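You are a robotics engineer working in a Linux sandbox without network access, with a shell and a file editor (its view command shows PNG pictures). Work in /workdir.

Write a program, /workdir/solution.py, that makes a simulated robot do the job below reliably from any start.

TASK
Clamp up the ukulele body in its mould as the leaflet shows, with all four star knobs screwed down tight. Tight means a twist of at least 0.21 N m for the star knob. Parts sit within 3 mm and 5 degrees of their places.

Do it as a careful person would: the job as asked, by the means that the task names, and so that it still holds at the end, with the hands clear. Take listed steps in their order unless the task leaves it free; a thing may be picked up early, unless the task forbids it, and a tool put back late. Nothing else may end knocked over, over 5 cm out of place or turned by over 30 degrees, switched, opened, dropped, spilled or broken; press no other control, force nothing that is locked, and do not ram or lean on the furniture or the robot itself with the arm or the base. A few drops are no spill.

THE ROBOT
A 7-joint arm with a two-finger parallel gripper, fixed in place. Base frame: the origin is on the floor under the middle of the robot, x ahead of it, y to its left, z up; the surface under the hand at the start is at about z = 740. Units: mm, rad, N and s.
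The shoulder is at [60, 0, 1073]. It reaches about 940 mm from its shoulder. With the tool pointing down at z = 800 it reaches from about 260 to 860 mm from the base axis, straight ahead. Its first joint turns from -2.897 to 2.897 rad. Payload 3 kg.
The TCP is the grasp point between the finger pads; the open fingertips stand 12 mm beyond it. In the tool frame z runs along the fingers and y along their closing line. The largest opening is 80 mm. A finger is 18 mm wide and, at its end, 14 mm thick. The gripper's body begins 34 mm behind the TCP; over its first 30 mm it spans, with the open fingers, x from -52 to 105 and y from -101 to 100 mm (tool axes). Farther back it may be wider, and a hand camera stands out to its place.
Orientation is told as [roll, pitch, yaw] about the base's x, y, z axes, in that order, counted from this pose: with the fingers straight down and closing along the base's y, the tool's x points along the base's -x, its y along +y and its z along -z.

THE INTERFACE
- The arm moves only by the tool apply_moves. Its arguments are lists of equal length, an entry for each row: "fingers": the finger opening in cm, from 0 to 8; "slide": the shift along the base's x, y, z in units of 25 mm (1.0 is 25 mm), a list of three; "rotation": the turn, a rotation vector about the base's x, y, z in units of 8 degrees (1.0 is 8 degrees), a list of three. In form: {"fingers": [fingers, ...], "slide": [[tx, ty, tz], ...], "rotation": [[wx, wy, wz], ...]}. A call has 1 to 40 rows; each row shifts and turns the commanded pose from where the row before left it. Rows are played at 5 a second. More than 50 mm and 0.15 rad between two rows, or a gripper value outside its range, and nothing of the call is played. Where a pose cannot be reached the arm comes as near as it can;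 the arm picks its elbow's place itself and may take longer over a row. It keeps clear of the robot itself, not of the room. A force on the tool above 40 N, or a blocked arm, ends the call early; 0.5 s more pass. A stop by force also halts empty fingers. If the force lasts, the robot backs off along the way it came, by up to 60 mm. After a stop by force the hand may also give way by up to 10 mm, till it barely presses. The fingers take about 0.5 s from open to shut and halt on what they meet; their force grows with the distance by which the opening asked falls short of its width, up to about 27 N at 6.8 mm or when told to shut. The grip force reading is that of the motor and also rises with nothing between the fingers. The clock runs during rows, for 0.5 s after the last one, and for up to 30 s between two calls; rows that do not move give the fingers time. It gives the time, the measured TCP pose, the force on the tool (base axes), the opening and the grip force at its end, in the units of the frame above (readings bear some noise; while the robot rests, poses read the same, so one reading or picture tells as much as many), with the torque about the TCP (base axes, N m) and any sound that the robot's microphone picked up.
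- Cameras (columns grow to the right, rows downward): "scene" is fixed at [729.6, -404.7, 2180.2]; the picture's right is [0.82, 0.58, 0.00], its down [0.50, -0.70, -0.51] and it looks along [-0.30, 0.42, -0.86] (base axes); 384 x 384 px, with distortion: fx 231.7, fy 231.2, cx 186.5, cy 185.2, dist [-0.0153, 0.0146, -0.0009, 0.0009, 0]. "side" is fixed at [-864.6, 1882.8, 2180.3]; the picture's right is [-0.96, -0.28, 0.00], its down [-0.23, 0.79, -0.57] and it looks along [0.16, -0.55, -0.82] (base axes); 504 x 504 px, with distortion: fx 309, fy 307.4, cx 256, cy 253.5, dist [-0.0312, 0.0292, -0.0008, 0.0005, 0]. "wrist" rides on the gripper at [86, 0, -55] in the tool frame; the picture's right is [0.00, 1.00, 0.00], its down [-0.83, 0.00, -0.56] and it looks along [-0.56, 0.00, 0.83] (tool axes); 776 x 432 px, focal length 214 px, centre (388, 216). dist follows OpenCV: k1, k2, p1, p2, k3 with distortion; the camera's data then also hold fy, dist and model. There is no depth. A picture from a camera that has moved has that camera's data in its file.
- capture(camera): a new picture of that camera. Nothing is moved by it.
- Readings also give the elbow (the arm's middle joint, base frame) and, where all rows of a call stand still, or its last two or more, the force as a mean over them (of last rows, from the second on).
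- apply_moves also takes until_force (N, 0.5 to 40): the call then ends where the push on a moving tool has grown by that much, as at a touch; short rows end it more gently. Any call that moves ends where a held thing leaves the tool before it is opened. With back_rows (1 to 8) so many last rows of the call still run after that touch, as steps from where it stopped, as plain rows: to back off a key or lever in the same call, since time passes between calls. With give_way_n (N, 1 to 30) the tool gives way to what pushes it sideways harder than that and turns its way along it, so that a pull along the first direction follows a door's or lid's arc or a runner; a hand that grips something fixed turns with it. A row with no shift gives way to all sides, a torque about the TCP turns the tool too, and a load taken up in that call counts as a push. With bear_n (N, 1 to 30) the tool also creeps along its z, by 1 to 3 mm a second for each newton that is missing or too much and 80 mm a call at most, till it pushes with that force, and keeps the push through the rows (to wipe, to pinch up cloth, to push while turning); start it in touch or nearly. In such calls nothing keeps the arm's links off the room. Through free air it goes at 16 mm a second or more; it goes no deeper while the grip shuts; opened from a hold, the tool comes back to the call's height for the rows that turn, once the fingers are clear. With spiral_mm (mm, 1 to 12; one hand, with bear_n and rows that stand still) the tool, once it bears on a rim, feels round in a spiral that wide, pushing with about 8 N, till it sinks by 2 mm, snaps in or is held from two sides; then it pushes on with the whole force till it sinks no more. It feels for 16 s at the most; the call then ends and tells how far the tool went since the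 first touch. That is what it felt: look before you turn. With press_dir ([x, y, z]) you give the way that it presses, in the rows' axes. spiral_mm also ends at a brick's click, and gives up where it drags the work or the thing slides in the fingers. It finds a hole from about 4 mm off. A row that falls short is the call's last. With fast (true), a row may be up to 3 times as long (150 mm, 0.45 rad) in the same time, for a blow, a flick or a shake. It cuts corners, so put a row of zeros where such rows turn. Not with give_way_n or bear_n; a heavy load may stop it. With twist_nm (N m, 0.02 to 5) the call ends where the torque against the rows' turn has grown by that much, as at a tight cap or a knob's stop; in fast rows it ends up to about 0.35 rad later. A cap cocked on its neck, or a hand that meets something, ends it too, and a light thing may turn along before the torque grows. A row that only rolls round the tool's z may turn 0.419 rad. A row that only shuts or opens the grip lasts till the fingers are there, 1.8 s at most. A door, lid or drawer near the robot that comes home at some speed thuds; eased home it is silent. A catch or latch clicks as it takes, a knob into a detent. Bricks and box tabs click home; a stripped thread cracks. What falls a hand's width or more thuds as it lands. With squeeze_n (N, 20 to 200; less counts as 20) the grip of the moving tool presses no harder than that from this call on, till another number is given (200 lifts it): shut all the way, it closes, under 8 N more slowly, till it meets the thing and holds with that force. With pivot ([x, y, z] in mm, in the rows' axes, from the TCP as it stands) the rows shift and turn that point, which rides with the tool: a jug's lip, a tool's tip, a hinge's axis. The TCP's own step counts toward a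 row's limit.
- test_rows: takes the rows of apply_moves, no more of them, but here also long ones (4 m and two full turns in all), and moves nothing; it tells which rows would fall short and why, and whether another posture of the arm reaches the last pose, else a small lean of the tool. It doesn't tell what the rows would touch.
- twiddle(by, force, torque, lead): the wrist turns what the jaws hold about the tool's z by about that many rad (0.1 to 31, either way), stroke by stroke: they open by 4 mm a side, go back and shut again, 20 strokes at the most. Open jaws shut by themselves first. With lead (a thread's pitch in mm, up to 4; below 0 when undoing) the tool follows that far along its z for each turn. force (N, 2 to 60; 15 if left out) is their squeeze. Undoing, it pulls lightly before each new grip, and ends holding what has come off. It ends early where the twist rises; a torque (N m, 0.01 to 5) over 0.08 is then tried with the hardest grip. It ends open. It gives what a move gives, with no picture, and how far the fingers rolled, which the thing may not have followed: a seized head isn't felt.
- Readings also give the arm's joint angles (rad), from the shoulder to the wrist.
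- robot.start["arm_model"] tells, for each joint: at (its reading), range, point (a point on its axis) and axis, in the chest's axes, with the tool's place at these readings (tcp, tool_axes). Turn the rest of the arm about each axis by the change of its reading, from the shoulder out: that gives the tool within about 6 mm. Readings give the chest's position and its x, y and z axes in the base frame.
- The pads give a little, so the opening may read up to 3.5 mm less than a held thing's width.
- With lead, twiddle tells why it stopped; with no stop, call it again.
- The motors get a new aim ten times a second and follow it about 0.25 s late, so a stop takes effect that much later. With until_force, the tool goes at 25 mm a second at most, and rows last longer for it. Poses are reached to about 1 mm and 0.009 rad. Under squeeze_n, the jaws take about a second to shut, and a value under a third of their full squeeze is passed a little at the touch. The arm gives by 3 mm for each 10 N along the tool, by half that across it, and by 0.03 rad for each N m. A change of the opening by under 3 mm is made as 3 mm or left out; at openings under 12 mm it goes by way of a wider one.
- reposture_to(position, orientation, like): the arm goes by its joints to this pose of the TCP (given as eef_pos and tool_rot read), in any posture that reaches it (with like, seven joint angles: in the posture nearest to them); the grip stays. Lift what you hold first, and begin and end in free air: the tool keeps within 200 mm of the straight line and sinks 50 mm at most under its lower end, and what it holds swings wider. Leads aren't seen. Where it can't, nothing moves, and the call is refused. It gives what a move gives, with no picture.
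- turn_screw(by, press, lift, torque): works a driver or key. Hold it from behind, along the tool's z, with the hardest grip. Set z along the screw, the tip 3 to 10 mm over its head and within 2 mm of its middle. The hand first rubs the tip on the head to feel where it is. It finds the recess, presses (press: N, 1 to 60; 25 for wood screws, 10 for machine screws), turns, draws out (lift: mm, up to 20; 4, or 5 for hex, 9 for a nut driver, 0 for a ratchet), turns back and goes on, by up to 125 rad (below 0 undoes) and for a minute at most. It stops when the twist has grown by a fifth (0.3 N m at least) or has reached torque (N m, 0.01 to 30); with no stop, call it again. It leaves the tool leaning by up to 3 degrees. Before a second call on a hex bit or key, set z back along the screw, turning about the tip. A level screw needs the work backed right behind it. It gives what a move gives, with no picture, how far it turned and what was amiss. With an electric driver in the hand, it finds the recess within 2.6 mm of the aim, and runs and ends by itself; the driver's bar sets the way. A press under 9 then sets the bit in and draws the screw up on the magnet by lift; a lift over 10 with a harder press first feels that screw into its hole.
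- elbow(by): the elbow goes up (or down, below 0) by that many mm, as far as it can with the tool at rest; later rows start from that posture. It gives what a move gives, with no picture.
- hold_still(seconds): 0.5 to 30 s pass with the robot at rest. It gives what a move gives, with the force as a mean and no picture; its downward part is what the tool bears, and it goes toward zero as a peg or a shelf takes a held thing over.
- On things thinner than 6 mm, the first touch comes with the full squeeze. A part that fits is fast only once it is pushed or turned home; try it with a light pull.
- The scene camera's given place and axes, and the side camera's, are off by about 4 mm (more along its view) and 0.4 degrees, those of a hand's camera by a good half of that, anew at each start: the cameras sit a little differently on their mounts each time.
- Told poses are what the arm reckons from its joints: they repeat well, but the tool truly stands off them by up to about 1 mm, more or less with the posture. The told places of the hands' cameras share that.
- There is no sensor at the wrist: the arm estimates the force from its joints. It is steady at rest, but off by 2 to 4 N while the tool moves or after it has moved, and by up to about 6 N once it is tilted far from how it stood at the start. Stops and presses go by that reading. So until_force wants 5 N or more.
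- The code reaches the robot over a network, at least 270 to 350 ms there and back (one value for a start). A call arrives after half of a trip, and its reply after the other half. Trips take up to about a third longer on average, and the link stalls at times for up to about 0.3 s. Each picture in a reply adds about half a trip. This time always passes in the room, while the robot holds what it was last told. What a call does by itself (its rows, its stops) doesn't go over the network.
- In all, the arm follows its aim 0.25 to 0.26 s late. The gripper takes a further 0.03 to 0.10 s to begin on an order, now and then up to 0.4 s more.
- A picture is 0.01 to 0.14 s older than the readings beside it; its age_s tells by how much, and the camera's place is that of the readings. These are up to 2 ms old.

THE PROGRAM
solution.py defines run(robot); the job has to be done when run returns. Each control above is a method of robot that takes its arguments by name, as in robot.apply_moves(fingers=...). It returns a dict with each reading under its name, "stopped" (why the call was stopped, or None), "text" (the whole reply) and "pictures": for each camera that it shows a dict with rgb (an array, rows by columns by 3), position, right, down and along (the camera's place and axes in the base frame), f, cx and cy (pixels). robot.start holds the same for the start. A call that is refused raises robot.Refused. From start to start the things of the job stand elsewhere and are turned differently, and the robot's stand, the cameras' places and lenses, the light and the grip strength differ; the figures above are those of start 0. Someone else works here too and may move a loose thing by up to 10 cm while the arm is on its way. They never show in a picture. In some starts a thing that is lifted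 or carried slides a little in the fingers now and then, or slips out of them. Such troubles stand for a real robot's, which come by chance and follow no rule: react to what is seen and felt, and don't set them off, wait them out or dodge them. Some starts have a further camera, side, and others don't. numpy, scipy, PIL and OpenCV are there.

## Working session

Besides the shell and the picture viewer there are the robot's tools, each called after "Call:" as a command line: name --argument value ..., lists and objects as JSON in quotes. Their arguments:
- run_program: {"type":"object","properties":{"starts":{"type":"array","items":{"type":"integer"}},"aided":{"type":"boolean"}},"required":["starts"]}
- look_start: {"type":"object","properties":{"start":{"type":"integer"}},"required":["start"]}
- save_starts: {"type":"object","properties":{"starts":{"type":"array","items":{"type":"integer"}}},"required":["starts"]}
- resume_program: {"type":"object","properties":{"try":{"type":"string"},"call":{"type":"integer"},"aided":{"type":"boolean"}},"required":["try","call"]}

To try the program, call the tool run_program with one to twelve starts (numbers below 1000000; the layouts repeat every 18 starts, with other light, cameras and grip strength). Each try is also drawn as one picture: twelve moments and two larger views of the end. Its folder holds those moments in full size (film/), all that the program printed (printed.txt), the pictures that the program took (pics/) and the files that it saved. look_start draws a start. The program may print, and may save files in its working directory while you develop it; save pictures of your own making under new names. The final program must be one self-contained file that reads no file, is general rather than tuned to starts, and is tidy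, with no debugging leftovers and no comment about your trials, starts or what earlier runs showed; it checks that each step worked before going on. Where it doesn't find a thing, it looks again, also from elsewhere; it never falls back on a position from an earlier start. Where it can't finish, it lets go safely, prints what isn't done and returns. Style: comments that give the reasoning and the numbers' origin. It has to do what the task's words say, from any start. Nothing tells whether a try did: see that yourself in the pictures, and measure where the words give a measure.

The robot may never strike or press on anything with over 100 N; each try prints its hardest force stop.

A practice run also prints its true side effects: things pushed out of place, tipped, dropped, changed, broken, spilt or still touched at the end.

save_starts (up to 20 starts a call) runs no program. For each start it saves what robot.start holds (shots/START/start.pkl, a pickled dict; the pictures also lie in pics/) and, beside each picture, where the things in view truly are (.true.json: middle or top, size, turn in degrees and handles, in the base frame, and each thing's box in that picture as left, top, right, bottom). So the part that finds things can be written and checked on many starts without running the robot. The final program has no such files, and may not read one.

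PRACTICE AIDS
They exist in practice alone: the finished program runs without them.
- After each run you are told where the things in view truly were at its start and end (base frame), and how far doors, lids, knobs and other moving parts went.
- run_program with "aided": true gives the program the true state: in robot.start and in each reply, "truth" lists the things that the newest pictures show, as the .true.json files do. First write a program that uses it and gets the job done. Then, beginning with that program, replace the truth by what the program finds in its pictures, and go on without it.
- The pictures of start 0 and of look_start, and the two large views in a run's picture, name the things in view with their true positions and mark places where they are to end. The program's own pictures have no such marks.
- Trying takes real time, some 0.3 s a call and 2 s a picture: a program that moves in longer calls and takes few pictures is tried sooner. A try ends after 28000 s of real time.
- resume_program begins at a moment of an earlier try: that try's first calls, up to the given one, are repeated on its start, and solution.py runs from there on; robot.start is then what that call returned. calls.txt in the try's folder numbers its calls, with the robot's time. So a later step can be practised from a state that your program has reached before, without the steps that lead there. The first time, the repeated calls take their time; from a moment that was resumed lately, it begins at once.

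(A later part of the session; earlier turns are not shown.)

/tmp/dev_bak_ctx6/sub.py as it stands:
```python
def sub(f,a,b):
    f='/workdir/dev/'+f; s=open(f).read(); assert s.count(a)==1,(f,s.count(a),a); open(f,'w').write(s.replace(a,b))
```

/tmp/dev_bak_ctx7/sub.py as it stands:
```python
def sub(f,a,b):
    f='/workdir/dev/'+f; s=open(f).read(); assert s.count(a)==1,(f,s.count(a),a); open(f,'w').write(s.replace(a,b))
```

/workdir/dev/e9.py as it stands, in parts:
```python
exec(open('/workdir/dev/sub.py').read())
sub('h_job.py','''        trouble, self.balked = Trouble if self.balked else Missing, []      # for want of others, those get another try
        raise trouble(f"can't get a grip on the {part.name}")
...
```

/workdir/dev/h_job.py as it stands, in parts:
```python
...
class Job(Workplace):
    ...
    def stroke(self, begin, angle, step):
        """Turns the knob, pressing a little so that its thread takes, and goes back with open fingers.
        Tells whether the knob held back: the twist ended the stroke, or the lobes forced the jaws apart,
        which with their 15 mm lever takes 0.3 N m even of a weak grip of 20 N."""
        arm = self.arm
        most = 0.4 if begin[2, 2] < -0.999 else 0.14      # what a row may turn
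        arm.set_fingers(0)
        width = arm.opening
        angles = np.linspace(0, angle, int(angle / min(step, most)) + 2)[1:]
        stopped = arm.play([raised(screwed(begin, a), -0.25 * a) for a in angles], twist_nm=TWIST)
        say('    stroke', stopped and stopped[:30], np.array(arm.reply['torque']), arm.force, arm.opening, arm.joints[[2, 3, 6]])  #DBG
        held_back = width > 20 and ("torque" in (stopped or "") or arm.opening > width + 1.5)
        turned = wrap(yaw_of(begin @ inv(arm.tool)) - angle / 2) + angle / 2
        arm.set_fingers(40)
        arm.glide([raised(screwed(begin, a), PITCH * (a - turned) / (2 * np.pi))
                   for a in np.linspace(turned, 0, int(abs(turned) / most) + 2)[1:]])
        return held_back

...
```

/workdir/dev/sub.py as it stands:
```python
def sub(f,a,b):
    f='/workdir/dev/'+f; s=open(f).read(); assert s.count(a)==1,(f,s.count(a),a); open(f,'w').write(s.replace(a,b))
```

```bash
cd /workdir; ls runs/032_start39; cat dev/z_run.py; cat dev/final.sh; cat dev/rep.sh; grep -n "knob \[\|stroke" runs/032_start39/log.txt | cut -c1-150 | head -70
```

```text
calls.txt
close.pkl
film
film.png
log.txt
pics
printed.txt
solution.py

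def run(robot):
    job = Job(robot)
    try:
        job.work()
        print("The body is clamped up in its mould, and all four star knobs are tight.")
    except (Trouble, robot.Refused) as trouble:
        left = [f"fit the {part.name}" for part in job.parts if not part.done] + ["tighten the star knobs"]
        print(f"Not finished: {trouble}. Still to do: {', '.join(left)}.")
    try:
        job.withdraw(100)
    except (Trouble, robot.Refused) as trouble:
        print(f"The hand may not be clear of the work: {trouble}.")
#!/bin/bash
cd /workdir; cat dev/[a-w]_*.py dev/z_run.py | grep -v '#DBG$' | cat -s > /tmp/final0.py
python3 - <<'P'
import re
s=open('/tmp/final0.py').read()
# two blank lines before top-level definitions and section heads
s=re.sub(r'\n+(?=(def |class |@|# -{20,}\n# \w))','\n\n\n',s)
s=re.sub(r'(# -{20,})\n\n\n(?=def |class )',r'\1\n',s)
s=re.sub(r'(\n    [^\n]*\n)\n(?=[A-Za-z#])',r'\1\n\n',s)
open('/workdir/solution.py','w').write(s)
P
python3 -m py_compile solution.py; python3 -m pyflakes solution.py 2>/dev/null; wc solution.py
#!/bin/bash
# summary of the newest runs
cd /workdir; n=$(ls runs | tail -1 | cut -c1-3); n=${1:-$n}
for r in runs/${n}_*; do echo "$r: $(grep -c '\] == ' $r/log.txt) checks; last: $(tail -1 $r/log.txt | cut -c1-110)"; grep "TROUBLE\|Error\|SOUND\|plan.*stops [^0]\|STOP.*\(40 N\|block\|left\)" $r/log.txt | sed 's/ grip \[.*\] tilt/ tilt/; s/ | chest.*//; s/\] [^]]*joints allow.*/]/' | cut -c1-140 | head -${2:-25}; done
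194:[81 c373 472s]   refit star knob [-0.89 -0.5   1.38  0.02 -0.04  0.01] 0.91
202:[84 c389 490s]   refit star knob [-0.06 -0.16  0.27  0.01 -0.01  0.15] 0.94
203:[84 c389 490s]   refit star knob [ 0.04 -0.12  0.64 -0.13 -0.09  0.44] 0.94
205:[84 c393 498s]     stroke None [-0.21 -0.09  0.  ] [-4.9 -0.1  3.4] 25.8 [0.04 2.44 0.28]
206:[84 c397 506s]     stroke None [-0.31 -0.04  0.02] [-0.1  1.   0. ] 25.8 [0.06 2.44 0.28]
207:[84 c401 515s]     stroke None [ 0.06 -0.14 -0.01] [2.1 0.5 1.5] 25.8 [0.06 2.44 0.28]
208:[84 c405 524s]     stroke None [-0.22 -0.06  0.04] [2.3 2.2 0.9] 25.8 [0.06 2.44 0.28]
209:[84 c409 533s]     stroke None [-0.18  0.12  0.05] [ 3.6  1.9 -1. ] 25.8 [0.07 2.44 0.28]
210:[84 c413 540s]     stroke None [-0.1   0.11  0.18] [0.  0.4 2.2] 25.8 [0.06 2.44 0.29]
211:[85 c418 543s]   knob [ 1.53 -0.4   3.76 -0.05 -0.43 59.63] 0.9
212:[85 c422 549s]     stroke None [-0.07  0.    0.09] [-3.9 -0.5  3.5] 25.8 [0.04 2.44 0.29]
213:[85 c426 558s]     stroke None [-0.26  0.08 -0.06] [-4.1  0.4  0. ] 25.8 [0.04 2.44 0.29]
214:[85 c430 566s]     stroke None [-0.21 -0.05  0.02] [-5.4  3.3  3.7] 25.8 [0.05 2.44 0.29]
215:[85 c434 575s]     stroke None [-0.05  0.13  0.04] [-3.2 -0.2  2.9] 25.8 [0.05 2.44 0.29]
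216:[86 c439 579s]   knob [ 1.99 -0.57  1.76 -0.22 -0.71 58.78] 0.92
218:[87 c442 582s]   refit star knob [-0.56 -1.02  1.87 -0.   -0.02 -0.17] 0.96
231:[91 c466 614s]   refit star knob [ 0.29 -0.08  0.33  0.01 -0.    0.38] 0.96
232:[91 c466 614s]   refit star knob [ 0.51 -0.48  1.2  -0.32 -0.38  0.05] 0.96
234:[91 c470 623s]     stroke None [-0.5  -0.14  0.01] [-1.3  1.7  4. ] 25.8 [-0.48  2.79  0.26]
235:[91 c474 633s]     stroke None [-0.01  0.17  0.04] [-4.3  2.4  2.5] 25.8 [-0.42  2.8   0.24]
236:[91 c478 645s]     stroke None [ 0.09  0.14 -0.08] [-2.7  0.1 -1.3] 25.8 [-0.32  2.8   0.23]
237:[91 c482 657s]     stroke None [-0.35  0.21  0.1 ] [-4.7  4.3  2.4] 25.8 [-0.34  2.79  0.24]
238:[91 c486 669s]     stroke None [-0.24 -0.02 -0.04] [-5.8  3.9  4.3] 25.8 [-0.25  2.79  0.23]
239:[91 c490 683s]     stroke None [-0.04  0.24  0.11] [-3.5  1.1 -2. ] 25.8 [-0.17  2.8   0.22]
240:[91 c494 694s]     stroke None [-0.19  0.12  0.  ] [-4.5  0.7  3.1] 25.8 [-0.2   2.79  0.22]
241:[91 c498 709s]     stroke None [-0.4   0.02  0.02] [-1.7  1.7  2.9] 25.8 [-0.13  2.79  0.21]
242:[91 c502 724s]     stroke None [-0.11  0.23 -0.03] [-5.  -0.3 -0.4] 25.8 [-0.15  2.8   0.22]
243:[92 c507 728s]   knob [  -0.83   -1.49    3.56    0.47    0.05 -179.54] 0.92
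244:[92 c511 741s]     stroke None [-0.39  0.13  0.09] [-4.4  0.6  3.6] 25.8 [-0.15  2.8   0.22]
245:[92 c515 756s]     stroke None [-0.33  0.19 -0.06] [-4.2 -0.3  3.2] 25.8 [-0.1   2.8   0.22]
246:[92 c519 772s]     stroke None [-0.23 -0.03  0.03] [-6.   4.2  2.4] 25.8 [-0.05  2.8   0.21]
247:[92 c523 789s]     stroke None [-0.15  0.16  0.04] [-3.7  0.8 -1. ] 25.8 [-0.01  2.8   0.2 ]
248:[92 c527 804s]     stroke None [-0.31  0.06 -0.02] [-4.2  2.2  0. ] 25.8 [0.02 2.8  0.2 ]
249:[92 c531 817s]     stroke None [-0.28  0.33 -0.03] [-4.2  1.4  5.4] 25.8 [ 0.12  2.81 -0.3 ]
250:[93 c536 823s]   knob [  -1.26   -1.63    1.84    0.53   -0.29 -179.07] 0.91
252:[94 c539 827s]   refit star knob [-0.4  -0.47  0.53 -0.01 -0.06  0.14] 0.9
260:[97 c555 848s]   refit star knob [-0.36  0.07  0.27  0.01  0.   -0.15] 0.94
261:[97 c555 848s]   refit star knob [-0.01  0.01  0.37  0.6   0.4  -0.1 ] 0.93
263:[97 c559 860s]     stroke None [-0.27  0.26 -0.06] [-0.4  0.9  3.2] 25.8 [-0.38  2.5   0.92]
264:[97 c563 870s]     stroke None [-0.22 -0.01 -0.04] [-1.   0.9  2.2] 25.8 [-0.39  2.5   0.92]
265:[97 c567 880s]     stroke None [-0.27  0.1   0.06] [0.3 1.5 0.1] 25.8 [-0.38  2.5   0.92]
266:[97 c571 890s]     stroke None [-0.28  0.06  0.01] [-2.   4.2  2.3] 25.8 [-0.42  2.5   0.91]
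267:[97 c575 901s]     stroke None [-0.26  0.08 -0.15] [-1.2  0.4  2.4] 25.8 [-0.41  2.5   0.91]
268:[97 c579 912s]     stroke None [-0.25  0.08  0.01] [-0.9  1.3  3. ] 25.8 [-0.41  2.5   0.92]
269:[98 c584 917s]   knob [-0.28 -0.94  3.37 -0.21 -0.34  0.19] 0.92
270:[98 c588 929s]     stroke None [-0.18  0.16 -0.13] [-1.8  5.5  1.8] 25.8 [-0.39  2.5   0.92]
271:[98 c592 941s]     stroke None [-0.15 -0.02  0.03] [-3.9  6.   3.4] 25.8 [-0.38  2.5   0.92]
272:[98 c596 954s]     stroke None [-0.22  0.11 -0.02] [-2.9  5.2  1.8] 25.8 [-0.37  2.5   0.92]
273:[98 c600 963s]     stroke None [-0.2   0.16 -0.05] [-1.1  3.7  1.1] 25.8 [-0.06  2.5  -1.07]
274:[99 c605 967s]   knob [ 0.03 -1.33  2.17 -0.53 -0.28 59.86] 0.92
276:[100 c608 971s]   refit star knob [-0.14 -0.1   1.87 -0.   -0.01  0.33] 0.82
284:[103 c624 991s]   refit star knob [ 0.31 -0.09  0.37  0.    0.01  0.39] 0.9
285:[103 c624 991s]   refit star knob [-0.02 -0.34  1.57 -0.78 -0.97 -0.17] 0.88
287:[103 c628 1001s]     stroke None [-0.38  0.25  0.01] [-0.6 -2.7  2.5] 25.8 [-0.14  2.86  0.01]
288:[103 c632 1011s]     stroke None [-0.45  0.14 -0.1 ] [ 1.8 -0.7  6.1] 25.8 [-0.13  2.86  0.01]
289:[103 c636 1023s]     stroke None [-0.44  0.21  0.04] [ 0.  -1.7 -0.4] 25.8 [-0.12  2.86  0.  ]
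290:[103 c640 1033s]     stroke None [-0.48  0.33 -0.07] [3.  1.  0.2] 25.8 [-0.11  2.86 -0.  ]
291:[103 c644 1042s]     stroke None [-0.41  0.18 -0.12] [ 0.1 -0.5  0. ] 25.8 [-0.1   2.87  0.  ]
292:[103 c648 1052s]     stroke None [-0.22  0.29  0.05] [1.8 3.2 2.3] 25.8 [-0.1   2.86 -0.  ]
293:[103 c652 1061s]     stroke None [-0.27  0.21 -0.07] [-1.2  0.5  3.4] 25.8 [-0.09  2.86 -0.  ]
294:[103 c656 1071s]     stroke None [-0.34  0.28  0.08] [ 0.1 -3.4 -0.5] 25.8 [-0.08  2.87  0.  ]
295:[103 c660 1082s]     stroke None [-0.42  0.24  0.05] [-1.2 -3.  -0.2] 25.8 [-0.07  2.86 -0.  ]
296:[103 c664 1092s]     stroke None [-0.22  0.47 -0.02] [ 4.6 -0.2 -0.3] 25.8 [-0.07  2.86 -0.01]
297:[103 c668 1103s]     stroke None [-0.29  0.22 -0.11] [-0.5 -2.6 -0.9] 25.8 [-0.07  2.86 -0.01]
298:[103 c672 1113s]     stroke None [-0.23  0.1  -0.18] [ 0.  -0.9 -0.1] 25.8 [-0.06  2.86 -0.01]
299:[103 c676 1123s]     stroke None [-0.37  0.26 -0.05] [ 0.7 -3.1  0. ] 25.8 [-0.06  2.86 -0.01]
300:[103 c680 1134s]     stroke None [-0.37  0.19 -0.02] [-1.4 -2.1  2.8] 25.8 [-0.05  2.86 -0.  ]
301:[103 c684 1146s]     stroke None [-0.31  0.16  0.06] [-1.1  2.4  2.3] 25.8 [-0.05  2.86 -0.01]
302:[103 c688 1156s]     stroke None [-0.5   0.08 -0.08] [ 0.5 -0.4  0.1] 25.8 [-0.04  2.86 -0.01]
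303:[103 c692 1166s]     stroke None [-0.18  0.23 -0.03] [-0.5 -2.3 -0.9] 25.8 [-0.04  2.86 -0.01]
```

```bash
cd /workdir; cat dev/g_cell.py
```

```text
# ----------------------------------------------------------------------------
# The workplace: where things are, and looking at them
# ----------------------------------------------------------------------------
def missing_kinds(parts):
    """One part of each shape that has no known place, with the number of them."""
    missing = [part for part in parts if part.T is None]
    return [(part, sum(other.shape is part.shape for other in missing))
            for part in {id(part.shape): part for part in missing}.values()]


class Workplace:
    SURE = 0.72      # a true pose has over 0.8 of its edges borne out, a false one seldom over 0.7

    def __init__(self, robot):
        self.arm = Arm(robot)
        self.mould, self.rests = Thing("mould", MOULD, done=True), Thing("rests", RESTS, screen=[])
        # As a screen it is a little lower, so that it doesn't hide the foot of what stands on it.
        self.board = Thing("workboard", WORKBOARD, screen=[box(*BOARD_X, -BOARD_Y, BOARD_Y, BENCH, BOARD - 2)], done=True)
        self.leaflet = Thing("leaflet", LEAFLET)
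        self.parts = kit()
        self.load = None      # the part in the hand

    def things(self, without=()):
        return [t for t in [self.mould, self.board, self.rests, self.leaflet] + self.parts
                if t.T is not None and t is not self.load and t not in without]

    def space(self, *without):
        return Space(self.mould.T, self.things(without))

    def screens(self, view, thing):
        """The bodies that may hide a thing in a view."""
        bodies = [(t.screen, t.T) for t in self.things([thing])]
        if self.load not in (None, thing):
            bodies.append((self.load.shape, view.tool @ self.load.held))
        return bodies

    def lose(self, part, T):
        """Forgets a part's pose; it was at T last."""
        part.last_seen, part.T, self.load = T, None, None

    def travel(self, goal):
        if not self.arm.travel(goal, self.space(), self.load):
            raise Trouble("no clear way for the arm")

    def look_at(self, spot, distance, turn=0.0, pitch=0.3):
        """A picture of a spot, with the camera facing `turn` away from the arm's own direction or
        as near to that as the arm can; None if it can't. At a pitch of 0.6 the camera looks straight down."""
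        outwards = np.arctan2(spot[1], spot[0] - self.arm.chain.shoulder[0])
        space = self.space()
        for further, less, aside in itertools.product((1, 1.4, 2), (0, 0.3, 0.6), (0, -0.5, 0.5, -1)):
            R = rot(Z * (outwards + turn + aside * np.copysign(1, turn))) @ rot(Y * (pitch - less)) @ DOWN
            camera = pose(R=R) @ self.arm.mount.T
            goal = pose(spot - camera[:3, 3] - further * distance * camera[:3, 2], R)
            # The hand stays above any part that may stand there unseen.
            if goal[2, 3] > BOARD + 85 and space.hand_clear(goal, 80) > 12 and self.arm.travel(goal, space, self.load):
                return self.arm.look()

    def spot_mould(self):
        """Finds the mould roughly: in the first picture, else from high up on an arc over the bench."""
        arm, view = self.arm, self.arm.first_view
        for bearing in (0, 0.7, -0.7, 1.4, -1.4, None):
            T, share = find_mould(view)
            if share > self.SURE:
                return T
            if bearing is not None:
                arm.line(raised(arm.aim, max(0, 1130 - arm.aim[2, 3])))
                arm.line(flat(0, 0, 1130, bearing) @ pose((470, 0, 0), rot(Y * 0.25) @ DOWN), 35)
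                view = arm.look()
        raise Trouble("the mould isn't to be seen")

    def survey(self):
        """Finds the mould and the leaflet, and calibrates the camera on the mould."""
        self.mould.T = self.board.T = self.rests.T = self.spot_mould()
        # Till the leaflet is seen, it is taken to stand right behind the workboard.
        self.leaflet.T = self.mould.T @ flat(BOARD_X[1], 0, BENCH) @ LEAFLET_FRAME
        # The last two views show the leaflet's lower corners.
        views = []
        for x, y, z, yaw, pitch in ((70, 0, 1010, 0, 0), (20, 0, 930, 0, 0.45), (0, 0, 930, 1.57, 0), (0, 0, 930, 2.8, 0),
                                    (0, 0, 930, -1.4, 0), (0, 0, 930, 0, -0.15), (105, 150, 945, 0, 0), (105, -150, 945, 0, 0)):
            goal = self.mould.T @ pose((x, y, z), rot(Z * yaw) @ rot(Y * pitch) @ DOWN)
            if self.arm.chain.posture(goal) is not None:
                self.travel(goal)
                views.append(self.arm.look())
        self.mould.T = self.board.T = self.rests.T = M = calibrate(views, MOULD, self.mould.T)
        say('mould', M[:3, 3], np.degrees(yaw_of(M)), borne_out(views, MOULD, M))  #DBG
        if borne_out(views, MOULD, M) < self.SURE:
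            raise Trouble("the mould doesn't look as it should")
        # Parts with a rest are expected on it; each is looked at before it is taken.
        for part in self.parts:
            part.T = None if part.home is None else M @ part.home
        found = find_leaflet(views[-2:], M, [(BAR, M @ place) for place in BAR_HOMES])
        if found is not None:      # taken as 2 degrees steeper, to keep the hand a few millimetres off it
            self.leaflet.T = nudged(found, np.r_[0, 0, 0, -deg(2) * M[:3, 1]])
        say('leaflet', found is not None, (inv(M) @ self.leaflet.T)[:2, 3], np.degrees(yaw_of(inv(M) @ self.leaflet.T)))  #DBG

    def take_stock(self):
        """Finds the loose parts. They are laid out in the leaflet's order, the blocks and the spreader
        near the braces and the knobs near the washers, so that is where the search begins."""
        knobs = [part for part in self.parts if part.shape is KNOB]
        others = [part for part in self.parts if part.home is None and part not in knobs]
        for parts, centres in ((others, [(220, -210), (220, -350)]), (knobs, [(-80, 410), (140, 420)])):
            centres = [carry(self.mould.T, (x, y, BOARD)) for x, y in centres]
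            # A part that is still missing then may be hidden by another; it is hunted when its turn comes.
            for part in parts:
                part.last_seen = pose(np.mean(centres, 0))
            self.search(parts, self.views_of(centres, 210, ((0.5, 0.3), (-0.5, 0.1))), centres, 150)

    def hunt(self, part, attempt):
        """Looks for a part where it was last, then ever farther from there over all the bench that is in reach.
        Each look is from a somewhat different side."""
        near = part.centre(part.last_seen) * [1, 1, 0]
        near[2] = RIM if np.linalg.norm(near - self.mould.T[:3, 3]) < 170 else BOARD
        spots = carry(self.mould.T, [(x, y, BOARD) for x in (-60, 100, 260) for y in range(-480, 481, 160)])
        for k, spot in enumerate([near, near] + sorted(spots, key=lambda spot: np.linalg.norm(spot - near))):
            say('hunt', part.name, k, carry(inv(self.mould.T), spot))  #DBG
            if k > 7: return  #DBG
            twist = 0.3 * ((2 * k + attempt) % 3)
            views = self.views_of([spot], 210, ((twist, 0.3), (twist + 0.9, 0.2), (twist - 0.9, 0.2)))
            self.review(views, spot)
            self.search([part], views, [spot], 125, twist)
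            if part.T is not None:
                return

    def views_of(self, centres, distance, looks):
        self.arm.fingers = 80
        views = [self.look_at(centre, distance, turn, pitch) for centre in centres for turn, pitch in looks]
        return [view for view in views if view]

    def review(self, views, spot):
        """Corrects the poses of the loose parts round a spot: whatever moved one may have nudged others."""
        for part in self.parts if views else ():
            if part.T is not None and not part.done and np.linalg.norm(part.centre() - spot) < 170:
                T, share = fit(views, part.shape, part.T, (4, 4, 0.3, 0.005, 0.005, 0.1), self.screens(views[0], part),
                               (8, 5, 3, 2, 1.5))
                say('  review', part.name, gap(part.T, T) * DEG, share)  #DBG
                part.T = T if share > 0.62 else part.T

    def search(self, parts, views, centres, radius, twist=0.0):
        """Gives a place to those of the parts that the views show within a radius of the centres."""
        if not views:
            return
        far = Finder(views, self.things(), self.space())
        guesses = [(*guess, part) for part, count in missing_kinds(parts)
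                   for place in far.places(part, centres, radius, count + 2) for guess in far.lying(part, place)]
        self.assign(parts, guesses + [(*far.rate(part, part.last_seen), part) for part in parts if part.T is None], 0.8)
        # What is left unexplained is looked at from close by.
        tried = []
        while missing_kinds(parts) and len(tried) < len(parts) + 2:
            far = Finder(views, self.things(), self.space())
            lists = [far.places(part, centres, radius, 3) for part, _ in missing_kinds(parts)]
            # A big part shows by its shape even where it leans, a small one rather as something odd.
            lists.insert(1 if parts[0].radius > 60 else 0, far.oddities(centres, radius, 4))
            place = next((place for places in itertools.zip_longest(*lists) for place in places
                          if place is not None and all(np.linalg.norm(place - other) > 20 for other in tried)), None)
            if place is None:
                return
            tried.append(place)
            say('closer look', carry(inv(self.mould.T), place))  #DBG
            close = self.views_of([place], max(150, 1.5 * parts[0].radius), ((twist + 0.7, 0.45), (twist - 0.7, 0.15)))
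            near = Finder(close, self.things(), self.space())
            for poses, least in ((near.lying, 0.82), (near.leaning, self.SURE)) if close else ():
                if self.assign(parts, [(*guess, part) for part, _ in missing_kinds(parts) for guess in poses(part, place)], least):
                    break

    def assign(self, parts, guesses, least):
        """Takes the guesses (rating, pose, a part of that kind) best first. Tells if any was taken."""
        say('guesses', [(g[2].name[:4], round(float(g[0]), 2)) for g in sorted(guesses, key=lambda guess: -guess[0])[:8]])  #DBG
        taken = False
        for rating, T, kind in sorted(guesses, key=lambda guess: -guess[0]):
            part = next((part for part in parts if part.shape is kind.shape and part.T is None), None)
            if part and rating > least and self.vacant(part, T):
                part.T, taken = self.settled(part, T), True
                say('found', part.name, rating, self.tell(part))  #DBG
        return taken

    def vacant(self, part, T):
        centres = [other.centre() for other in self.parts if other.T is not None and other.radius < 60]
        return self.space(part).sunk(part, T) < 5 and all(np.linalg.norm(part.centre(T) - c) > 12 for c in centres)

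    def settled(self, part, T):
        """Pictures tell height and slant least well: a part that nearly lies flat does so exactly."""
        ups = np.array([twin[:3, :3] @ up for twin in part.twins for up in part.ups]) @ T[:3, :3].T
        up = ups[ups[:, 2].argmax()]
        level = nudged(T, np.r_[0, 0, 0, np.cross(up, Z)])
        points, space = carry(level, part.skin), self.space()
        above = np.min(points[:, 2] - space.level(points))
        if space.on_mould(part.centre(T)):
            above = min(points[:, 2].min() - LEDGES, key=abs)
        return raised(level, -above) if up[2] > np.cos(deg(4.5)) and abs(above) < 3 else T

    def staged(self, part):
        """The poses in which a part may be set down on its way. Each way of lying gets the place on the
        workboard that has most room round it and is easy to reach, about where the sides stood."""
        if part.shape is SOUNDBOARD:      # off its rests, too little of it is left to grip
            return [self.mould.T @ part.home]
        spots = np.array([(x, y, BOARD) for x in range(-80, 81, 20) for y in range(-380, -199, 10)])
        reach = np.linalg.norm((carry(self.mould.T, spots) - self.arm.chain.shoulder)[:, :2], axis=1)
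        cloud = carry(inv(self.mould.T), self.space(part).cloud)
        others, found = KDTree(cloud[cloud[:, 2] > BOARD + 2, :2]), []
        for stance in part.stances(part.ups, deg(30)):
            outline = np.unique(np.round(carry(stance, part.skin)[:, :2] / 8), axis=0) * 8 + spots[:, None, :2]
            room = others.query(outline)[0].min(1) * (outline[..., 0].min(1) > BOARD_X[0])
            best = np.argmax(np.where(room > 12, np.minimum(room, 100) - 0.2 * np.abs(reach - 500), -np.inf))
            found += [self.mould.T @ shifted(stance, spots[best])] if room[best] > 12 else []
        return found

    def tell(self, part):  #DBG
        T = inv(self.mould.T) @ part.T  #DBG
        return f"at {part.centre(T).round(1)} up {T[2, :3].round(2)} x {T[:3, 0].round(2)}"  #DBG
```

```bash
cd /workdir; cat > /tmp/e.py <<'P'
exec(open('dev/sub.py').read())
sub('h_job.py','''        angles = np.linspace(0, angle, int(angle / min(step, most)) + 2)[1:]
''','''        # Each way's first row doesn't turn: it only makes up for how far the hand has strayed.
        angles = np.linspace(0, angle, int(angle / min(step, most)) + 2)
''')
sub('h_job.py','''                   for a in np.linspace(turned, 0, int(abs(turned) / most) + 2)[1:]])''','''                   for a in np.linspace(turned, 0, int(abs(turned) / most) + 2)])''')
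P
python3 /tmp/e.py; grep -n "mould \[\|TROUBLE\|leaflet" runs/032_start48/log.txt | head -12 | cut -c1-200; grep -n -B8 -A12 "40 N" runs/032_start48/log.txt | cut -c1-250
```

```text
1:[8 c24 26s] mould [423.96 -31.43  -0.  ] 0.07 0.6
2:[8 c24 26s] TROUBLE the mould doesn't look as it should
3:[16 c50 47s] mould [427.66 -29.98   0.  ] -0.07 0.96
4:[16 c50 51s] leaflet True [309.9    1.69] 1.23
27:[32 c102 223s]   mould [-0.07  0.1  -0.14] [-0.    0.1   0.05] 0.97
40:[36 c124 248s]   mould [ 0.04 -0.21 -0.22] [ 0.03  0.13 -0.02] 0.97
53:[40 c147 268s]   mould [0.13 0.03 0.07] [-0.04  0.03 -0.04] 0.98
64:[44 c166 283s]   mould [-0.4  -0.03  0.13] [-0.08  0.01 -0.05] 0.96
75:[48 c185 296s]   mould [ 0.11 -0.14  0.07] [ 0.02 -0.04  0.05] 0.92
86:[52 c206 314s]   mould [ 0.17 -0.05 -0.08] [ 0.03  0.05 -0.04] 0.94
97:[56 c225 327s]   mould [ 0.15  0.35 -0.06] [-0.03 -0.11  0.12] 0.97
108:[60 c244 342s]   mould [0.01 0.15 0.06] [-0.02 -0.03  0.  ] 0.94
114-[62 c255 354s]   down None [ 0.1 -1.1  0.3] [ 0.08 -0.15  1.94 -0.32  0.27  0.14]
115-[63 c259 355s]   refit medium brace [ 0.13 -0.1  -0.18  0.    0.    0.07] 0.97
116-[63 c259 355s]   refit medium brace [-0.11  0.   -3.41 -0.08 -1.64 -0.09] 0.97
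117-[63 c259 355s] == medium brace 0.97 0.97 [ 0.13 -0.1  -0.18  0.    0.    0.07] [-0.03 -0.14 -1.46 -0.41 -1.38  0.05]
118-[63 c259 356s] plan soundboard stops 0 cost 4.37 grip [ 36.54 -36.03  10.5 ] [-0.98 -0.21 -0.  ] tilt [0. 0.]
119-[63 c259 356s]   hop [-0.67 -0.03  0.41  2.66  0.01  0.53 -0.28] [ 0.42  0.2   0.14  2.35 -0.05  0.59 -2.76] 44.03
120-[63 c261 357s]   hopped [-0.02 -0.    0.02  0.   -0.01 -0.    0.01] [-0.17 -0.37 -0.1  -0.09 -0.14 -0.06]
121-[64 c264 358s]   refit soundboard [-0.26  0.02  0.57 -0.06  0.12 -0.09] 0.97
122:[64 c266 359s]    STOP apply_moves stopped in row 7: the force on the tool passed its limit at 40 N (the readings are from after the stop); the commanded pose is now the measured one [496.2, 273.8, 779.3] [-0.5, 0.4, -0.2]
123-[64 c267 361s]   gripped 35.0 [-0.8  0.6 -0.8] [ 0.41 -0.75  0.44  0.11  0.19  0.04]
124-[65 c271 366s]   held [-1.7   0.25 -0.47] [ 0.16  2.28 -3.03] 0.67 35.0
125-[65 c271 366s]   mould [-0.23 -0.09  0.26] [ 0.12  0.02 -0.02] 0.93
126-[66 c275 370s]   held [-0.35  0.15  0.65] [-0.36 -1.71 -0.8 ] 0.89 35.0
127-[66 c275 370s]   enter 0 None [ 0.3 -0.3  1.1] heights -8.2 1.79 [-1.43 -0.14  7.4   1.66  0.54  0.69]
128-[67 c281 380s]   held [-0.08 -0.04 -0.02] [-0.12  0.03 -0.12] 0.89 35.0
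129-[67 c281 380s]   enter 1.0 None [-0.6 -1.5 -0.5] heights -4.02 -2.64 [ 0.59  0.02  7.27 -0.22  0.09  0.06]
130-[67 c282 381s]   down None [ 0.6 -0.5  0.2] [ 0.69 -0.08  1.37 -0.22  0.09  0.06]
131-[68 c286 383s]   refit soundboard [ 0.63  0.04 -0.53 -0.03 -0.02  0.09] 0.96
132-[68 c286 383s]   refit soundboard [-0.07  0.13 -1.95  0.17 -0.11  0.04] 0.97
133-[68 c286 383s] == soundboard 0.96 0.97 [ 0.63  0.04 -0.53 -0.03 -0.02  0.09] [ 0.62  0.05 -0.58 -0.05 -0.03  0.09]
134-[68 c286 384s] plan clamp bar stops 0 cost 2.66 grip [ 0.  0. 12.] [-0. -1. -0.] tilt [0. 0.]
--
169-[82 c364 508s]   refit clamp bar [-0.23  0.55 -0.73 -0.   -0.   -0.11] 0.91
170-[82 c364 508s]   refit clamp bar [ 3.16  0.32 -2.33  0.09 -1.12 -0.08] 0.89
171-[82 c364 508s] == clamp bar 0.91 0.89 [-0.23  0.55 -0.73 -0.   -0.   -0.11] [ 2.94  0.53 -1.87  0.03 -1.23 -0.06]
172-[82 c364 508s] plan washer stops 0 cost 3.25 grip [0. 0. 9.] [0. 1. 0.] tilt [0. 0.]
173-[83 c367 510s]   refit washer [-0.48  0.08  0.03  0.02 -0.    0.13] 0.92
174-[83 c370 511s]   gripped 20.8 [ 0.6 -1.   0.5] [-0.06  0.43  0.27  0.1   0.12  0.01]
175-[83 c372 513s]    STOP apply_moves stopped in row 6: the held thing left the tool; the commanded pose is now the measured one [407.4, 275.4, 891.0] [0.3, 0.7, -0.3]
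176-[83 c372 513s]    SOUND heard: thud
177:[83 c372 513s] TROUBLE a part slipped from the fingers 0.0 [-20.64 305.35 891.  ] 0], [0.0, 0.0, 1.0]] | heard: thud | stops so far: 1, the hardest at 40 N | stopped in row 6: the held thing left the tool; the commanded pose is now the measured o
178-[83 c372 513s] hunt washer 0 [-20.68 305.29 752.7 ]
179-[86 c381 519s]   review washer [-0.25 -0.13 -0.04  0.03 -0.01  0.41] 0.94
180-[86 c381 519s]   review washer [-0.27 -0.2  -0.    0.   -0.02 -0.3 ] 0.85
181-[86 c381 519s]   review star knob [-0.14  0.41  0.13  0.04 -0.02 -0.04] 0.92
182-[86 c381 519s]   review star knob [ 0.13 -0.03  0.11  0.03 -0.05 -0.18] 0.9
183-[86 c381 520s] guesses [('wash', 0.96), ('wash', 0.74), ('wash', 0.7), ('wash', 0.29), ('wash', 0.2), ('wash', 0.19), ('wash', 0.14), ('wash', 0.08)]
184-[86 c381 520s] found washer 0.96 at [-38.  338.9 754.2] up [-0. -0.  1.] x [ 1.    0.05 -0.  ]
185-[86 c381 520s] plan washer stops 0 cost 9.6 grip [ 0.   0.  11.4] [0. 1. 0.] tilt [0. 0.]
186-[87 c384 522s]   refit washer [ 0.31  0.16 -0.58 -0.01  0.01  0.19] 0.92
187-[87 c387 525s]   gripped 19.5 [-0.4  1.5  1. ] [ 0.12 -0.19  0.48  0.25  0.14  0.15]
188-[88 c391 530s]   held [ 0.21  0.13 -0.3 ] [ 0.43 -1.08 -0.06] 0.82 19.5
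189-[88 c391 531s]   mould [-0.01 -0.04  0.  ] [-0.04  0.03  0.  ] 0.96
```

```bash
cd /workdir; cat dev/d_vision.py; cat dev/lib.py | head -60; cat dev/v1.py
```

```text
# ----------------------------------------------------------------------------
# Seeing: shapes are fitted to the edges in the hand camera's pictures
# ----------------------------------------------------------------------------
def lookup(image, pixels):
    """The image's values at any array of pixels; zero outside it."""
    listed = np.reshape(pixels, (-1, 2))
    # remap takes maps of limited size, so the points are folded into rows.
    folded = np.zeros((len(listed) // 1024 + 1, 1024, 2), np.float32)
    folded.reshape(-1, 2)[:len(listed)] = listed
    values = cv2.remap(np.ascontiguousarray(image), folded, None, cv2.INTER_LINEAR)
    return values.reshape((-1,) + image.shape[2:])[:len(listed)].reshape(np.shape(pixels)[:-1] + image.shape[2:])


class Mount:
    """The camera's pose on the tool. It starts as told and is then calibrated."""

    def __init__(self, picture, tool):
        self.T = inv(tool) @ pose(picture["position"], squared(np.c_[picture["right"], picture["down"], picture["along"]]))


class View:
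    """A picture of the hand's camera, placed by the tool's reading: the camera's own told place
    is off by a further millimetre or two in the room's frame."""

    def __init__(self, picture, tool, opening, mount):
        self.rgb = np.asarray(picture["rgb"])
        image = self.rgb.astype(np.float32)
        # Brightness and grain differ between cameras: scale to one mean, smooth lightly.
        self.image = cv2.GaussianBlur(image * (110.0 / image.mean()), (0, 0), 0.6)
        self.f, self.centre = picture["f"], np.array([picture["cx"], picture["cy"]])
        self.tool, self.opening, self.mount = tool, opening, mount

    @property
    def camera(self):
        return self.tool @ self.mount.T

    @property
    def eye(self):
        return self.camera[:3, 3]

    def project(self, points):
        c = carry(inv(self.camera), points)
        return self.centre + self.f * c[..., :2] / np.maximum(c[..., 2:], 1.0)

    def rays(self, pixels):
        xy = (np.asarray(pixels, float) - self.centre) / self.f
        return unit(np.concatenate([xy, np.ones_like(xy[..., :1])], -1)) @ self.camera[:3, :3].T

    def inside(self, pixels, margin=4):
        size = np.array(self.rgb.shape[1::-1])
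        return np.all((pixels > margin) & (pixels < size - 1 - margin), -1)

    def hand(self):
        return [(hand_shadow(self.opening), self.tool @ HAND_SHADOW_FRAME)]

    def clear_of(self, bodies):
        """A mask of the pixels that show none of these bodies."""
        rows, columns = self.rgb.shape[:2]
        pixels = np.stack(np.meshgrid(np.arange(2, columns, 4), np.arange(2, rows, 4)), -1)
        hidden = hidden_by(bodies, self.eye + 1000 * self.rays(pixels.reshape(-1, 2)), self.eye)
        mask = (~hidden).reshape(pixels.shape[:2]).astype(np.uint8)
        return cv2.erode(cv2.resize(mask, (columns, rows), interpolation=cv2.INTER_NEAREST),
                         np.ones((7, 7)), borderValue=0)


class Edges:
    """The visible edge points of a body in a view, with their normals in the picture."""

    def __init__(self, view, prisms, T, others=(), spacing=3.0, in_frame=True):
        eye = carry(inv(T), view.eye)
        parts = [prism.edges(eye, spacing) for prism in prisms]
        rows = np.vstack(parts)
        owner = np.repeat(np.arange(len(parts)), [len(p) for p in parts])
        if in_frame:      # else the picture's border and the hand are left to the caller
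            keep = view.inside(view.project(carry(T, rows[:, :3])))
            rows, owner = rows[keep], owner[keep]
        # Sight is tested from just outside the edge, so that its own faces don't hide it.
        probe = rows[:, :3] + 0.15 * rows[:, 6:9] + 0.5 * unit(eye - rows[:, :3])
        bodies = [(prisms, T)] + list(others) + (view.hand() if in_frame else [])
        keep = ~hidden_by(bodies, carry(T, probe), view.eye)
        rows, owner = rows[keep], owner[keep]
        points = carry(T, rows[:, :3])
        pixels = view.project(points)
        along = view.project(points + rows[:, 3:6] @ T[:3, :3].T) - pixels
        # An edge seen end on has no direction in the picture.
        keep = np.linalg.norm(along, axis=1) > 0.25 * view.f / np.linalg.norm(points - view.eye, axis=1)
        self.view, self.owner, self.rows = view, owner[keep], rows[keep]
        self.local, self.contour = rows[keep, :3], rows[keep, 9] > 0
        self.pixels, self.along = pixels[keep], unit(along[keep])
        normal = self.along[:, ::-1] * [1, -1]
        out = view.project(points[keep] + 0.3 * rows[keep, 6:9] @ T[:3, :3].T) - self.pixels
        self.normal = normal * np.where(np.sum(normal * out, 1) < 0, -1, 1)[:, None]

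    def search(self, reach):
        """Finds the colour step nearest to each point, within `reach` pixels of it."""
        s = np.arange(-reach - 1, reach + 1.01, 0.5)
        line = self.pixels[:, None] + s[:, None] * self.normal[:, None]
        profile = sum(lookup(self.view.image, line + k * self.along[:, None]) for k in (-1.5, 0, 1.5)) / 3
        step = np.linalg.norm(profile[:, 2:] - profile[:, :-2], axis=2)
        left, mid, right = step[:, :-2], step[:, 1:-1], step[:, 2:]
        s = s[2:-2]
        # Beyond some 25 grey levels a stronger step is no likelier to be the right one.
        score = np.tanh(mid / 25) * np.exp(-0.5 * (s / (0.7 * reach)) ** 2) * (mid >= left) * (mid > right)
        k = score.argmax(1)
        i = np.arange(len(k))
        bend = np.minimum(left[i, k] - 2 * mid[i, k] + right[i, k], -1e-6)
        self.offset = s[k] + np.clip(0.25 * (left[i, k] - right[i, k]) / bend, -0.5, 0.5)
        self.strength = np.clip((mid[i, k] - 3) / 12, 0, 1) * (score[i, k] > 0)
        self.found = self.pixels + self.offset[:, None] * self.normal
        return self

    def misfit(self, T):
        """Pixels from each point, with the body at T, to its step; and how that changes
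        per mm that the point moves in the room."""
        camera = self.view.camera
        points = carry(T, self.local)
        c = carry(inv(camera), points)
        xy = c[:, :2] / c[:, 2:]
        error = np.sum((self.found - self.view.centre - self.view.f * xy) * self.normal, 1)
        slope = np.c_[self.normal, -np.sum(self.normal * xy, 1)] * self.view.f / c[:, 2:]
        return error, slope @ camera[:3, :3].T, points

    def weights(self, error, reach):
        return self.strength * np.clip(1 - (error / (0.6 + 0.8 * reach)) ** 2, 0, 1) ** 2

    def agreeing(self):
        return (np.abs(self.offset) < 1.0) & (self.strength > 0.15)


def fit(views, prisms, T, spread, others=(), reaches=(5, 3, 2, 1.5), spacing=2.5, axes=np.eye(3)):
    """Moves a body from T till its edges lie on the pictures' colour steps. `spread` is how far
    it may stray: three shifts along the columns of `axes` and three turns about its middle.
    Returns the pose and the share of its visible edges that the pictures bear out."""
    middle = pose(prisms[0].middle)
    first, basis = T @ middle, np.kron(np.eye(2), axes)
    stiffness = basis @ np.diag(1 / np.maximum(spread, 1e-5) ** 2) @ basis.T
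    for reach in reaches:
        seen = [Edges(view, prisms, T, others, spacing).search(reach) for view in views]
        for _ in range(2):
            centred = T @ middle
            H, g = stiffness.copy(), stiffness @ gap(centred, first)
            for edges in seen:
                error, slope, points = edges.misfit(T)
                J = np.c_[slope, np.cross(points - centred[:3, 3], slope)]
                weight = edges.weights(error, reach)
                H += J.T @ (J * weight[:, None])
                g += J.T @ (weight * error)
            T = nudged(centred, np.linalg.solve(H, g)) @ inv(middle)
    return T, borne_out(views, prisms, T, others, spacing)


def borne_out(views, prisms, T, others=(), spacing=2.5):
    agreeing, total = 0, 5      # a handful of points proves nothing
    for view in views:
        edges = Edges(view, prisms, T, others, spacing).search(2)
        weight = np.where(edges.contour, 1.0, 0.5)
        agreeing, total = agreeing + weight @ edges.agreeing(), total + weight.sum()
    return agreeing / total


def calibrate(views, prisms, T, reaches=(10, 7, 5, 3, 2, 1.5, 1.5)):
    """Fits the camera's mount together with the place of a level body of known height. The views
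    must be turned against each other, or a shift of the one can't be told from one of the other."""
    mount, T = views[0].mount, flat(T[0, 3], T[1, 3], 0, yaw_of(T))
    damping = 1 / np.r_[30, 30, 1e-5, 1e-5, 1e-5, 0.1, [5] * 3, [0.01] * 3] ** 2
    for reach in reaches:
        H, g = np.diag(damping), 0
        for view in views:
            edges = Edges(view, prisms, T, spacing=4.0).search(reach)
            error, slope, points = edges.misfit(T)
            R = view.camera[:3, :3]
            J = np.c_[slope, np.cross(points - T[:3, 3], slope), -slope @ R, -np.cross(points - view.eye, slope) @ R]
            weight = edges.weights(error, reach)
            H += J.T @ (J * weight[:, None])
            g += J.T @ (weight * error)
        step = np.linalg.solve(H, g)
        T, mount.T = nudged(T, step[:6]), mount.T @ pose(step[6:9], rot(step[9:]))
    return T


class Grain:
    """How clearly and in which direction edges run in a view, with the angle doubled so that dark
    to light counts like light to dark. Known bodies are rubbed out: the `standing` ones as a whole,
    and only the edges of the `floor`, on which other things may lie."""

    def __init__(self, view, standing=(), floor=()):
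        gx, gy = (cv2.Sobel(view.image, -1, *d) / 4 for d in ((1, 0), (0, 1)))
        field = np.dstack([np.sum(gx * gx - gy * gy, 2), np.sum(2 * gx * gy, 2)])
        field /= np.linalg.norm(field, axis=2, keepdims=True) + 14 ** 2      # half strength at 14 grey levels
        unexplained = view.clear_of(view.hand() + list(standing))
        for k, (prisms, T) in enumerate(floor):
            for pixel in Edges(view, prisms, T, floor[:k] + floor[k + 1:], 1.5).pixels:
                cv2.circle(unexplained, tuple(np.round(pixel).astype(int).tolist()), 2, 0, -1)
        self.view, self.shown = view, unexplained.astype(np.float32)
        self.field, self.blurs = field * unexplained[..., None], {}

    def blurred(self, sigma):
        sigma = 1.4 ** round(np.log(max(sigma, 0.7)) / np.log(1.4))
        if sigma not in self.blurs:
            field = cv2.GaussianBlur(self.field, (0, 0), sigma) * float(np.hypot(1, sigma / 1.5))
            field /= np.maximum(np.linalg.norm(field, axis=2, keepdims=True), 1)
            self.blurs[sigma] = np.dstack([field, self.shown])
        return self.blurs[sigma]

    def corners(self, points, size):
        """How much the edges within `size` mm of each point run in more than one direction, as those of a
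        thing do and those of wood grain or a shadow's border don't; and how much of that patch is in sight."""
        sigma = size * self.view.f / np.median(np.linalg.norm(points - self.view.eye, axis=1))
        strength, field, shown = (lookup(cv2.GaussianBlur(image, (0, 0), sigma), self.view.project(points))
                                  for image in (np.linalg.norm(self.field, axis=2), self.field, self.shown))
        return strength - np.linalg.norm(field, axis=1), shown

    def match(self, prisms, T, shifts, cell):
        """For a body at T and each small shift of it: how well its edges follow the grain, summed,
        and how many of them are in sight."""
        view = self.view
        edges = Edges(view, prisms, T, spacing=1.5 * cell, in_frame=False)
        points = (carry(inv(view.camera) @ T, edges.local) + (shifts @ view.camera[:3, :3])[:, None]).astype(np.float32)
        pixels = points[..., :2] * (view.f / np.maximum(points[..., 2:], 1)) + view.centre.astype(np.float32)
        depth = np.linalg.norm(carry(T, prisms[0].middle) - view.eye)
        found = lookup(self.blurred(0.45 * cell * view.f / depth), pixels)
        nx, ny = edges.normal.T
        weight = np.where(edges.contour, 1.0, 0.5)      # inner edges show only in some lights
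        return (found[..., 0] @ (weight * (nx * nx - ny * ny)) + found[..., 1] @ (weight * 2 * nx * ny),
                found[..., 2] @ weight, weight.sum())


def sweep(grains, prisms, stances, spots, cell, most):
    """Tries a body in each stance (its pose over a spot) on each spot. Returns the best poses,
    none of them within three cells of a better one of the same slant."""
    found = []
    if not len(spots):
        return []
    _, tile = np.unique(np.floor((spots - spots.min(0))[:, :2] / (30 * cell)), axis=0, return_inverse=True)
    for k in range(tile.max() + 1):      # within a tile the same edges are in sight
        some = spots[tile.ravel() == k]
        centre = some.mean(0)
        near = [g for g in grains if g.view.inside(g.view.project(some + stances[0][:3, :3] @ prisms[0].middle
                                                                  + stances[0][:3, 3])).any()]
        for stance in stances if near else ():
            sums = [g.match(prisms, shifted(stance, centre), some - centre, cell) for g in near]
            total, shown = (sum(s[i] for s in sums) for i in (0, 1))
            score = total / (shown + 0.8 * max(s[2] for s in sums) + 1)
            for _ in range(2):
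                best = score.argmax()
                found.append((score[best], shifted(stance, some[best])))
                score[np.linalg.norm(some - some[best], axis=1) < 6 * cell] = 0
    kept = []
    for score, T in sorted(found, key=lambda f: -f[0]):
        if all(np.linalg.norm(T[:3, 3] - K[:3, 3]) > 3 * cell or T[2, :3] @ K[2, :3] < 0.95 for K in kept):
            kept.append(T)
            if len(kept) == most:
                break
    return kept


import time
import glob,os,pickle,sys,json
_g=globals(); say=print; import numpy as np; DEG=np.array([1,1,1,57.3,57.3,57.3])
for _f in sorted(glob.glob('/workdir/dev/[a-w]_*.py')):
    exec(compile(open(_f).read(),_f,'exec'),_g)
np.set_printoptions(precision=2,suppress=True,linewidth=170)
def tool_of(r): return pose(r['eef_pos'],Rotation.from_euler('xyz',r['tool_rot']).as_matrix()@DOWN)
def load(path):
    L=pickle.load(open(path,'rb')); mount=Mount(L[0]['pic'],tool_of(L[0]['r']))
    V=[View(l['pic'],tool_of(l['r']),l['r']['opening'],mount) for l in L]
    for v,l in zip(V,L): v.truth=l.get('truth')
    return V
def grid(ims,n):
    ims=list(ims)
    while len(ims)%n: ims.append(ims[0]*0)
    return np.vstack([np.hstack(ims[k:k+n]) for k in range(0,len(ims),n)])
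def show(v,C,w,h,s,bodies=(),gamma=.7,others=(),past_hand=True,spacing=2.0,pts=None,text=None):
    c=v.project(np.array(C,float))
    M=np.array([[1/s,0,c[0]-w/2/s],[0,1/s,c[1]-h/2/s]])
    im=cv2.warpAffine(np.ascontiguousarray(v.rgb[:,:,::-1]),M,(w,h),flags=cv2.INTER_CUBIC|cv2.WARP_INVERSE_MAP)
    im=(255*(im/255.)**gamma).astype(np.uint8)
    def dot(p,col):
        q=(p-c)*s+[w/2,h/2]
        if np.all(np.abs(q)<1e4): cv2.circle(im,tuple(int(x) for x in np.round(q*16)),16,col,-1,cv2.LINE_AA,4)
    for k,(b,T) in enumerate(bodies):
        e=Edges(v,b,T,list(others)+[x for j,x in enumerate(bodies) if j!=k],spacing,past_hand)
        for p in e.pixels: dot(p,(0,255,0))
    if pts is not None:
        for p in v.project(pts): dot(p,(255,0,255))
    if text: cv2.putText(im,str(text),(3,14),0,.5,(0,255,255),1,cv2.LINE_AA)
    return im
def survey(i):
    f,M,T=pickle.load(open('/workdir/dev/surveys.pkl','rb'))[i]; V=load('/workdir/'+f); V[0].mount.T=T
    return V,M
def close(path):
    D=pickle.load(open(path,'rb')); m=Mount(D['log'][0]['pic'],np.eye(4)); m.T=D['mount']
    V=[View(l['pic'],l['tool'],l['opening'],m) for l in D['log']]
    for v,l in zip(V,D['log']): v.__dict__.update({k:x for k,x in l.items() if k not in('pic','tool','opening')})
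    return V,D['M']
# usage: v1.py run idx[,idx..] [scale] [parts]  -> v/a.png ; whole pictures with the believed parts drawn
exec(open('/workdir/dev/lib.py').read())
V,M=close(f'/workdir/runs/{sys.argv[1]}/close.pkl'); K=kit(); s=float(sys.argv[3]) if len(sys.argv)>3 else 1
which=list(map(int,sys.argv[4].split(','))) if len(sys.argv)>4 else []
ims=[]
for i in map(int,sys.argv[2].split(',')):
    v=V[i-1]; B=[(K[k].shape,T if H is None else v.tool@H) for k,(T,H) in enumerate(v.parts) if k in which and T is not None]
    c=v.eye+100*v.rays(np.array([388,200.]))
    w,h=(776,400) if s<=1 else (776,480)
    ims.append(show(v,c,w,h,s,B,text=i,gamma=.8,spacing=3))
cv2.imwrite('/workdir/v/a.png',grid(ims,2) if len(ims)>1 else ims[0])
```

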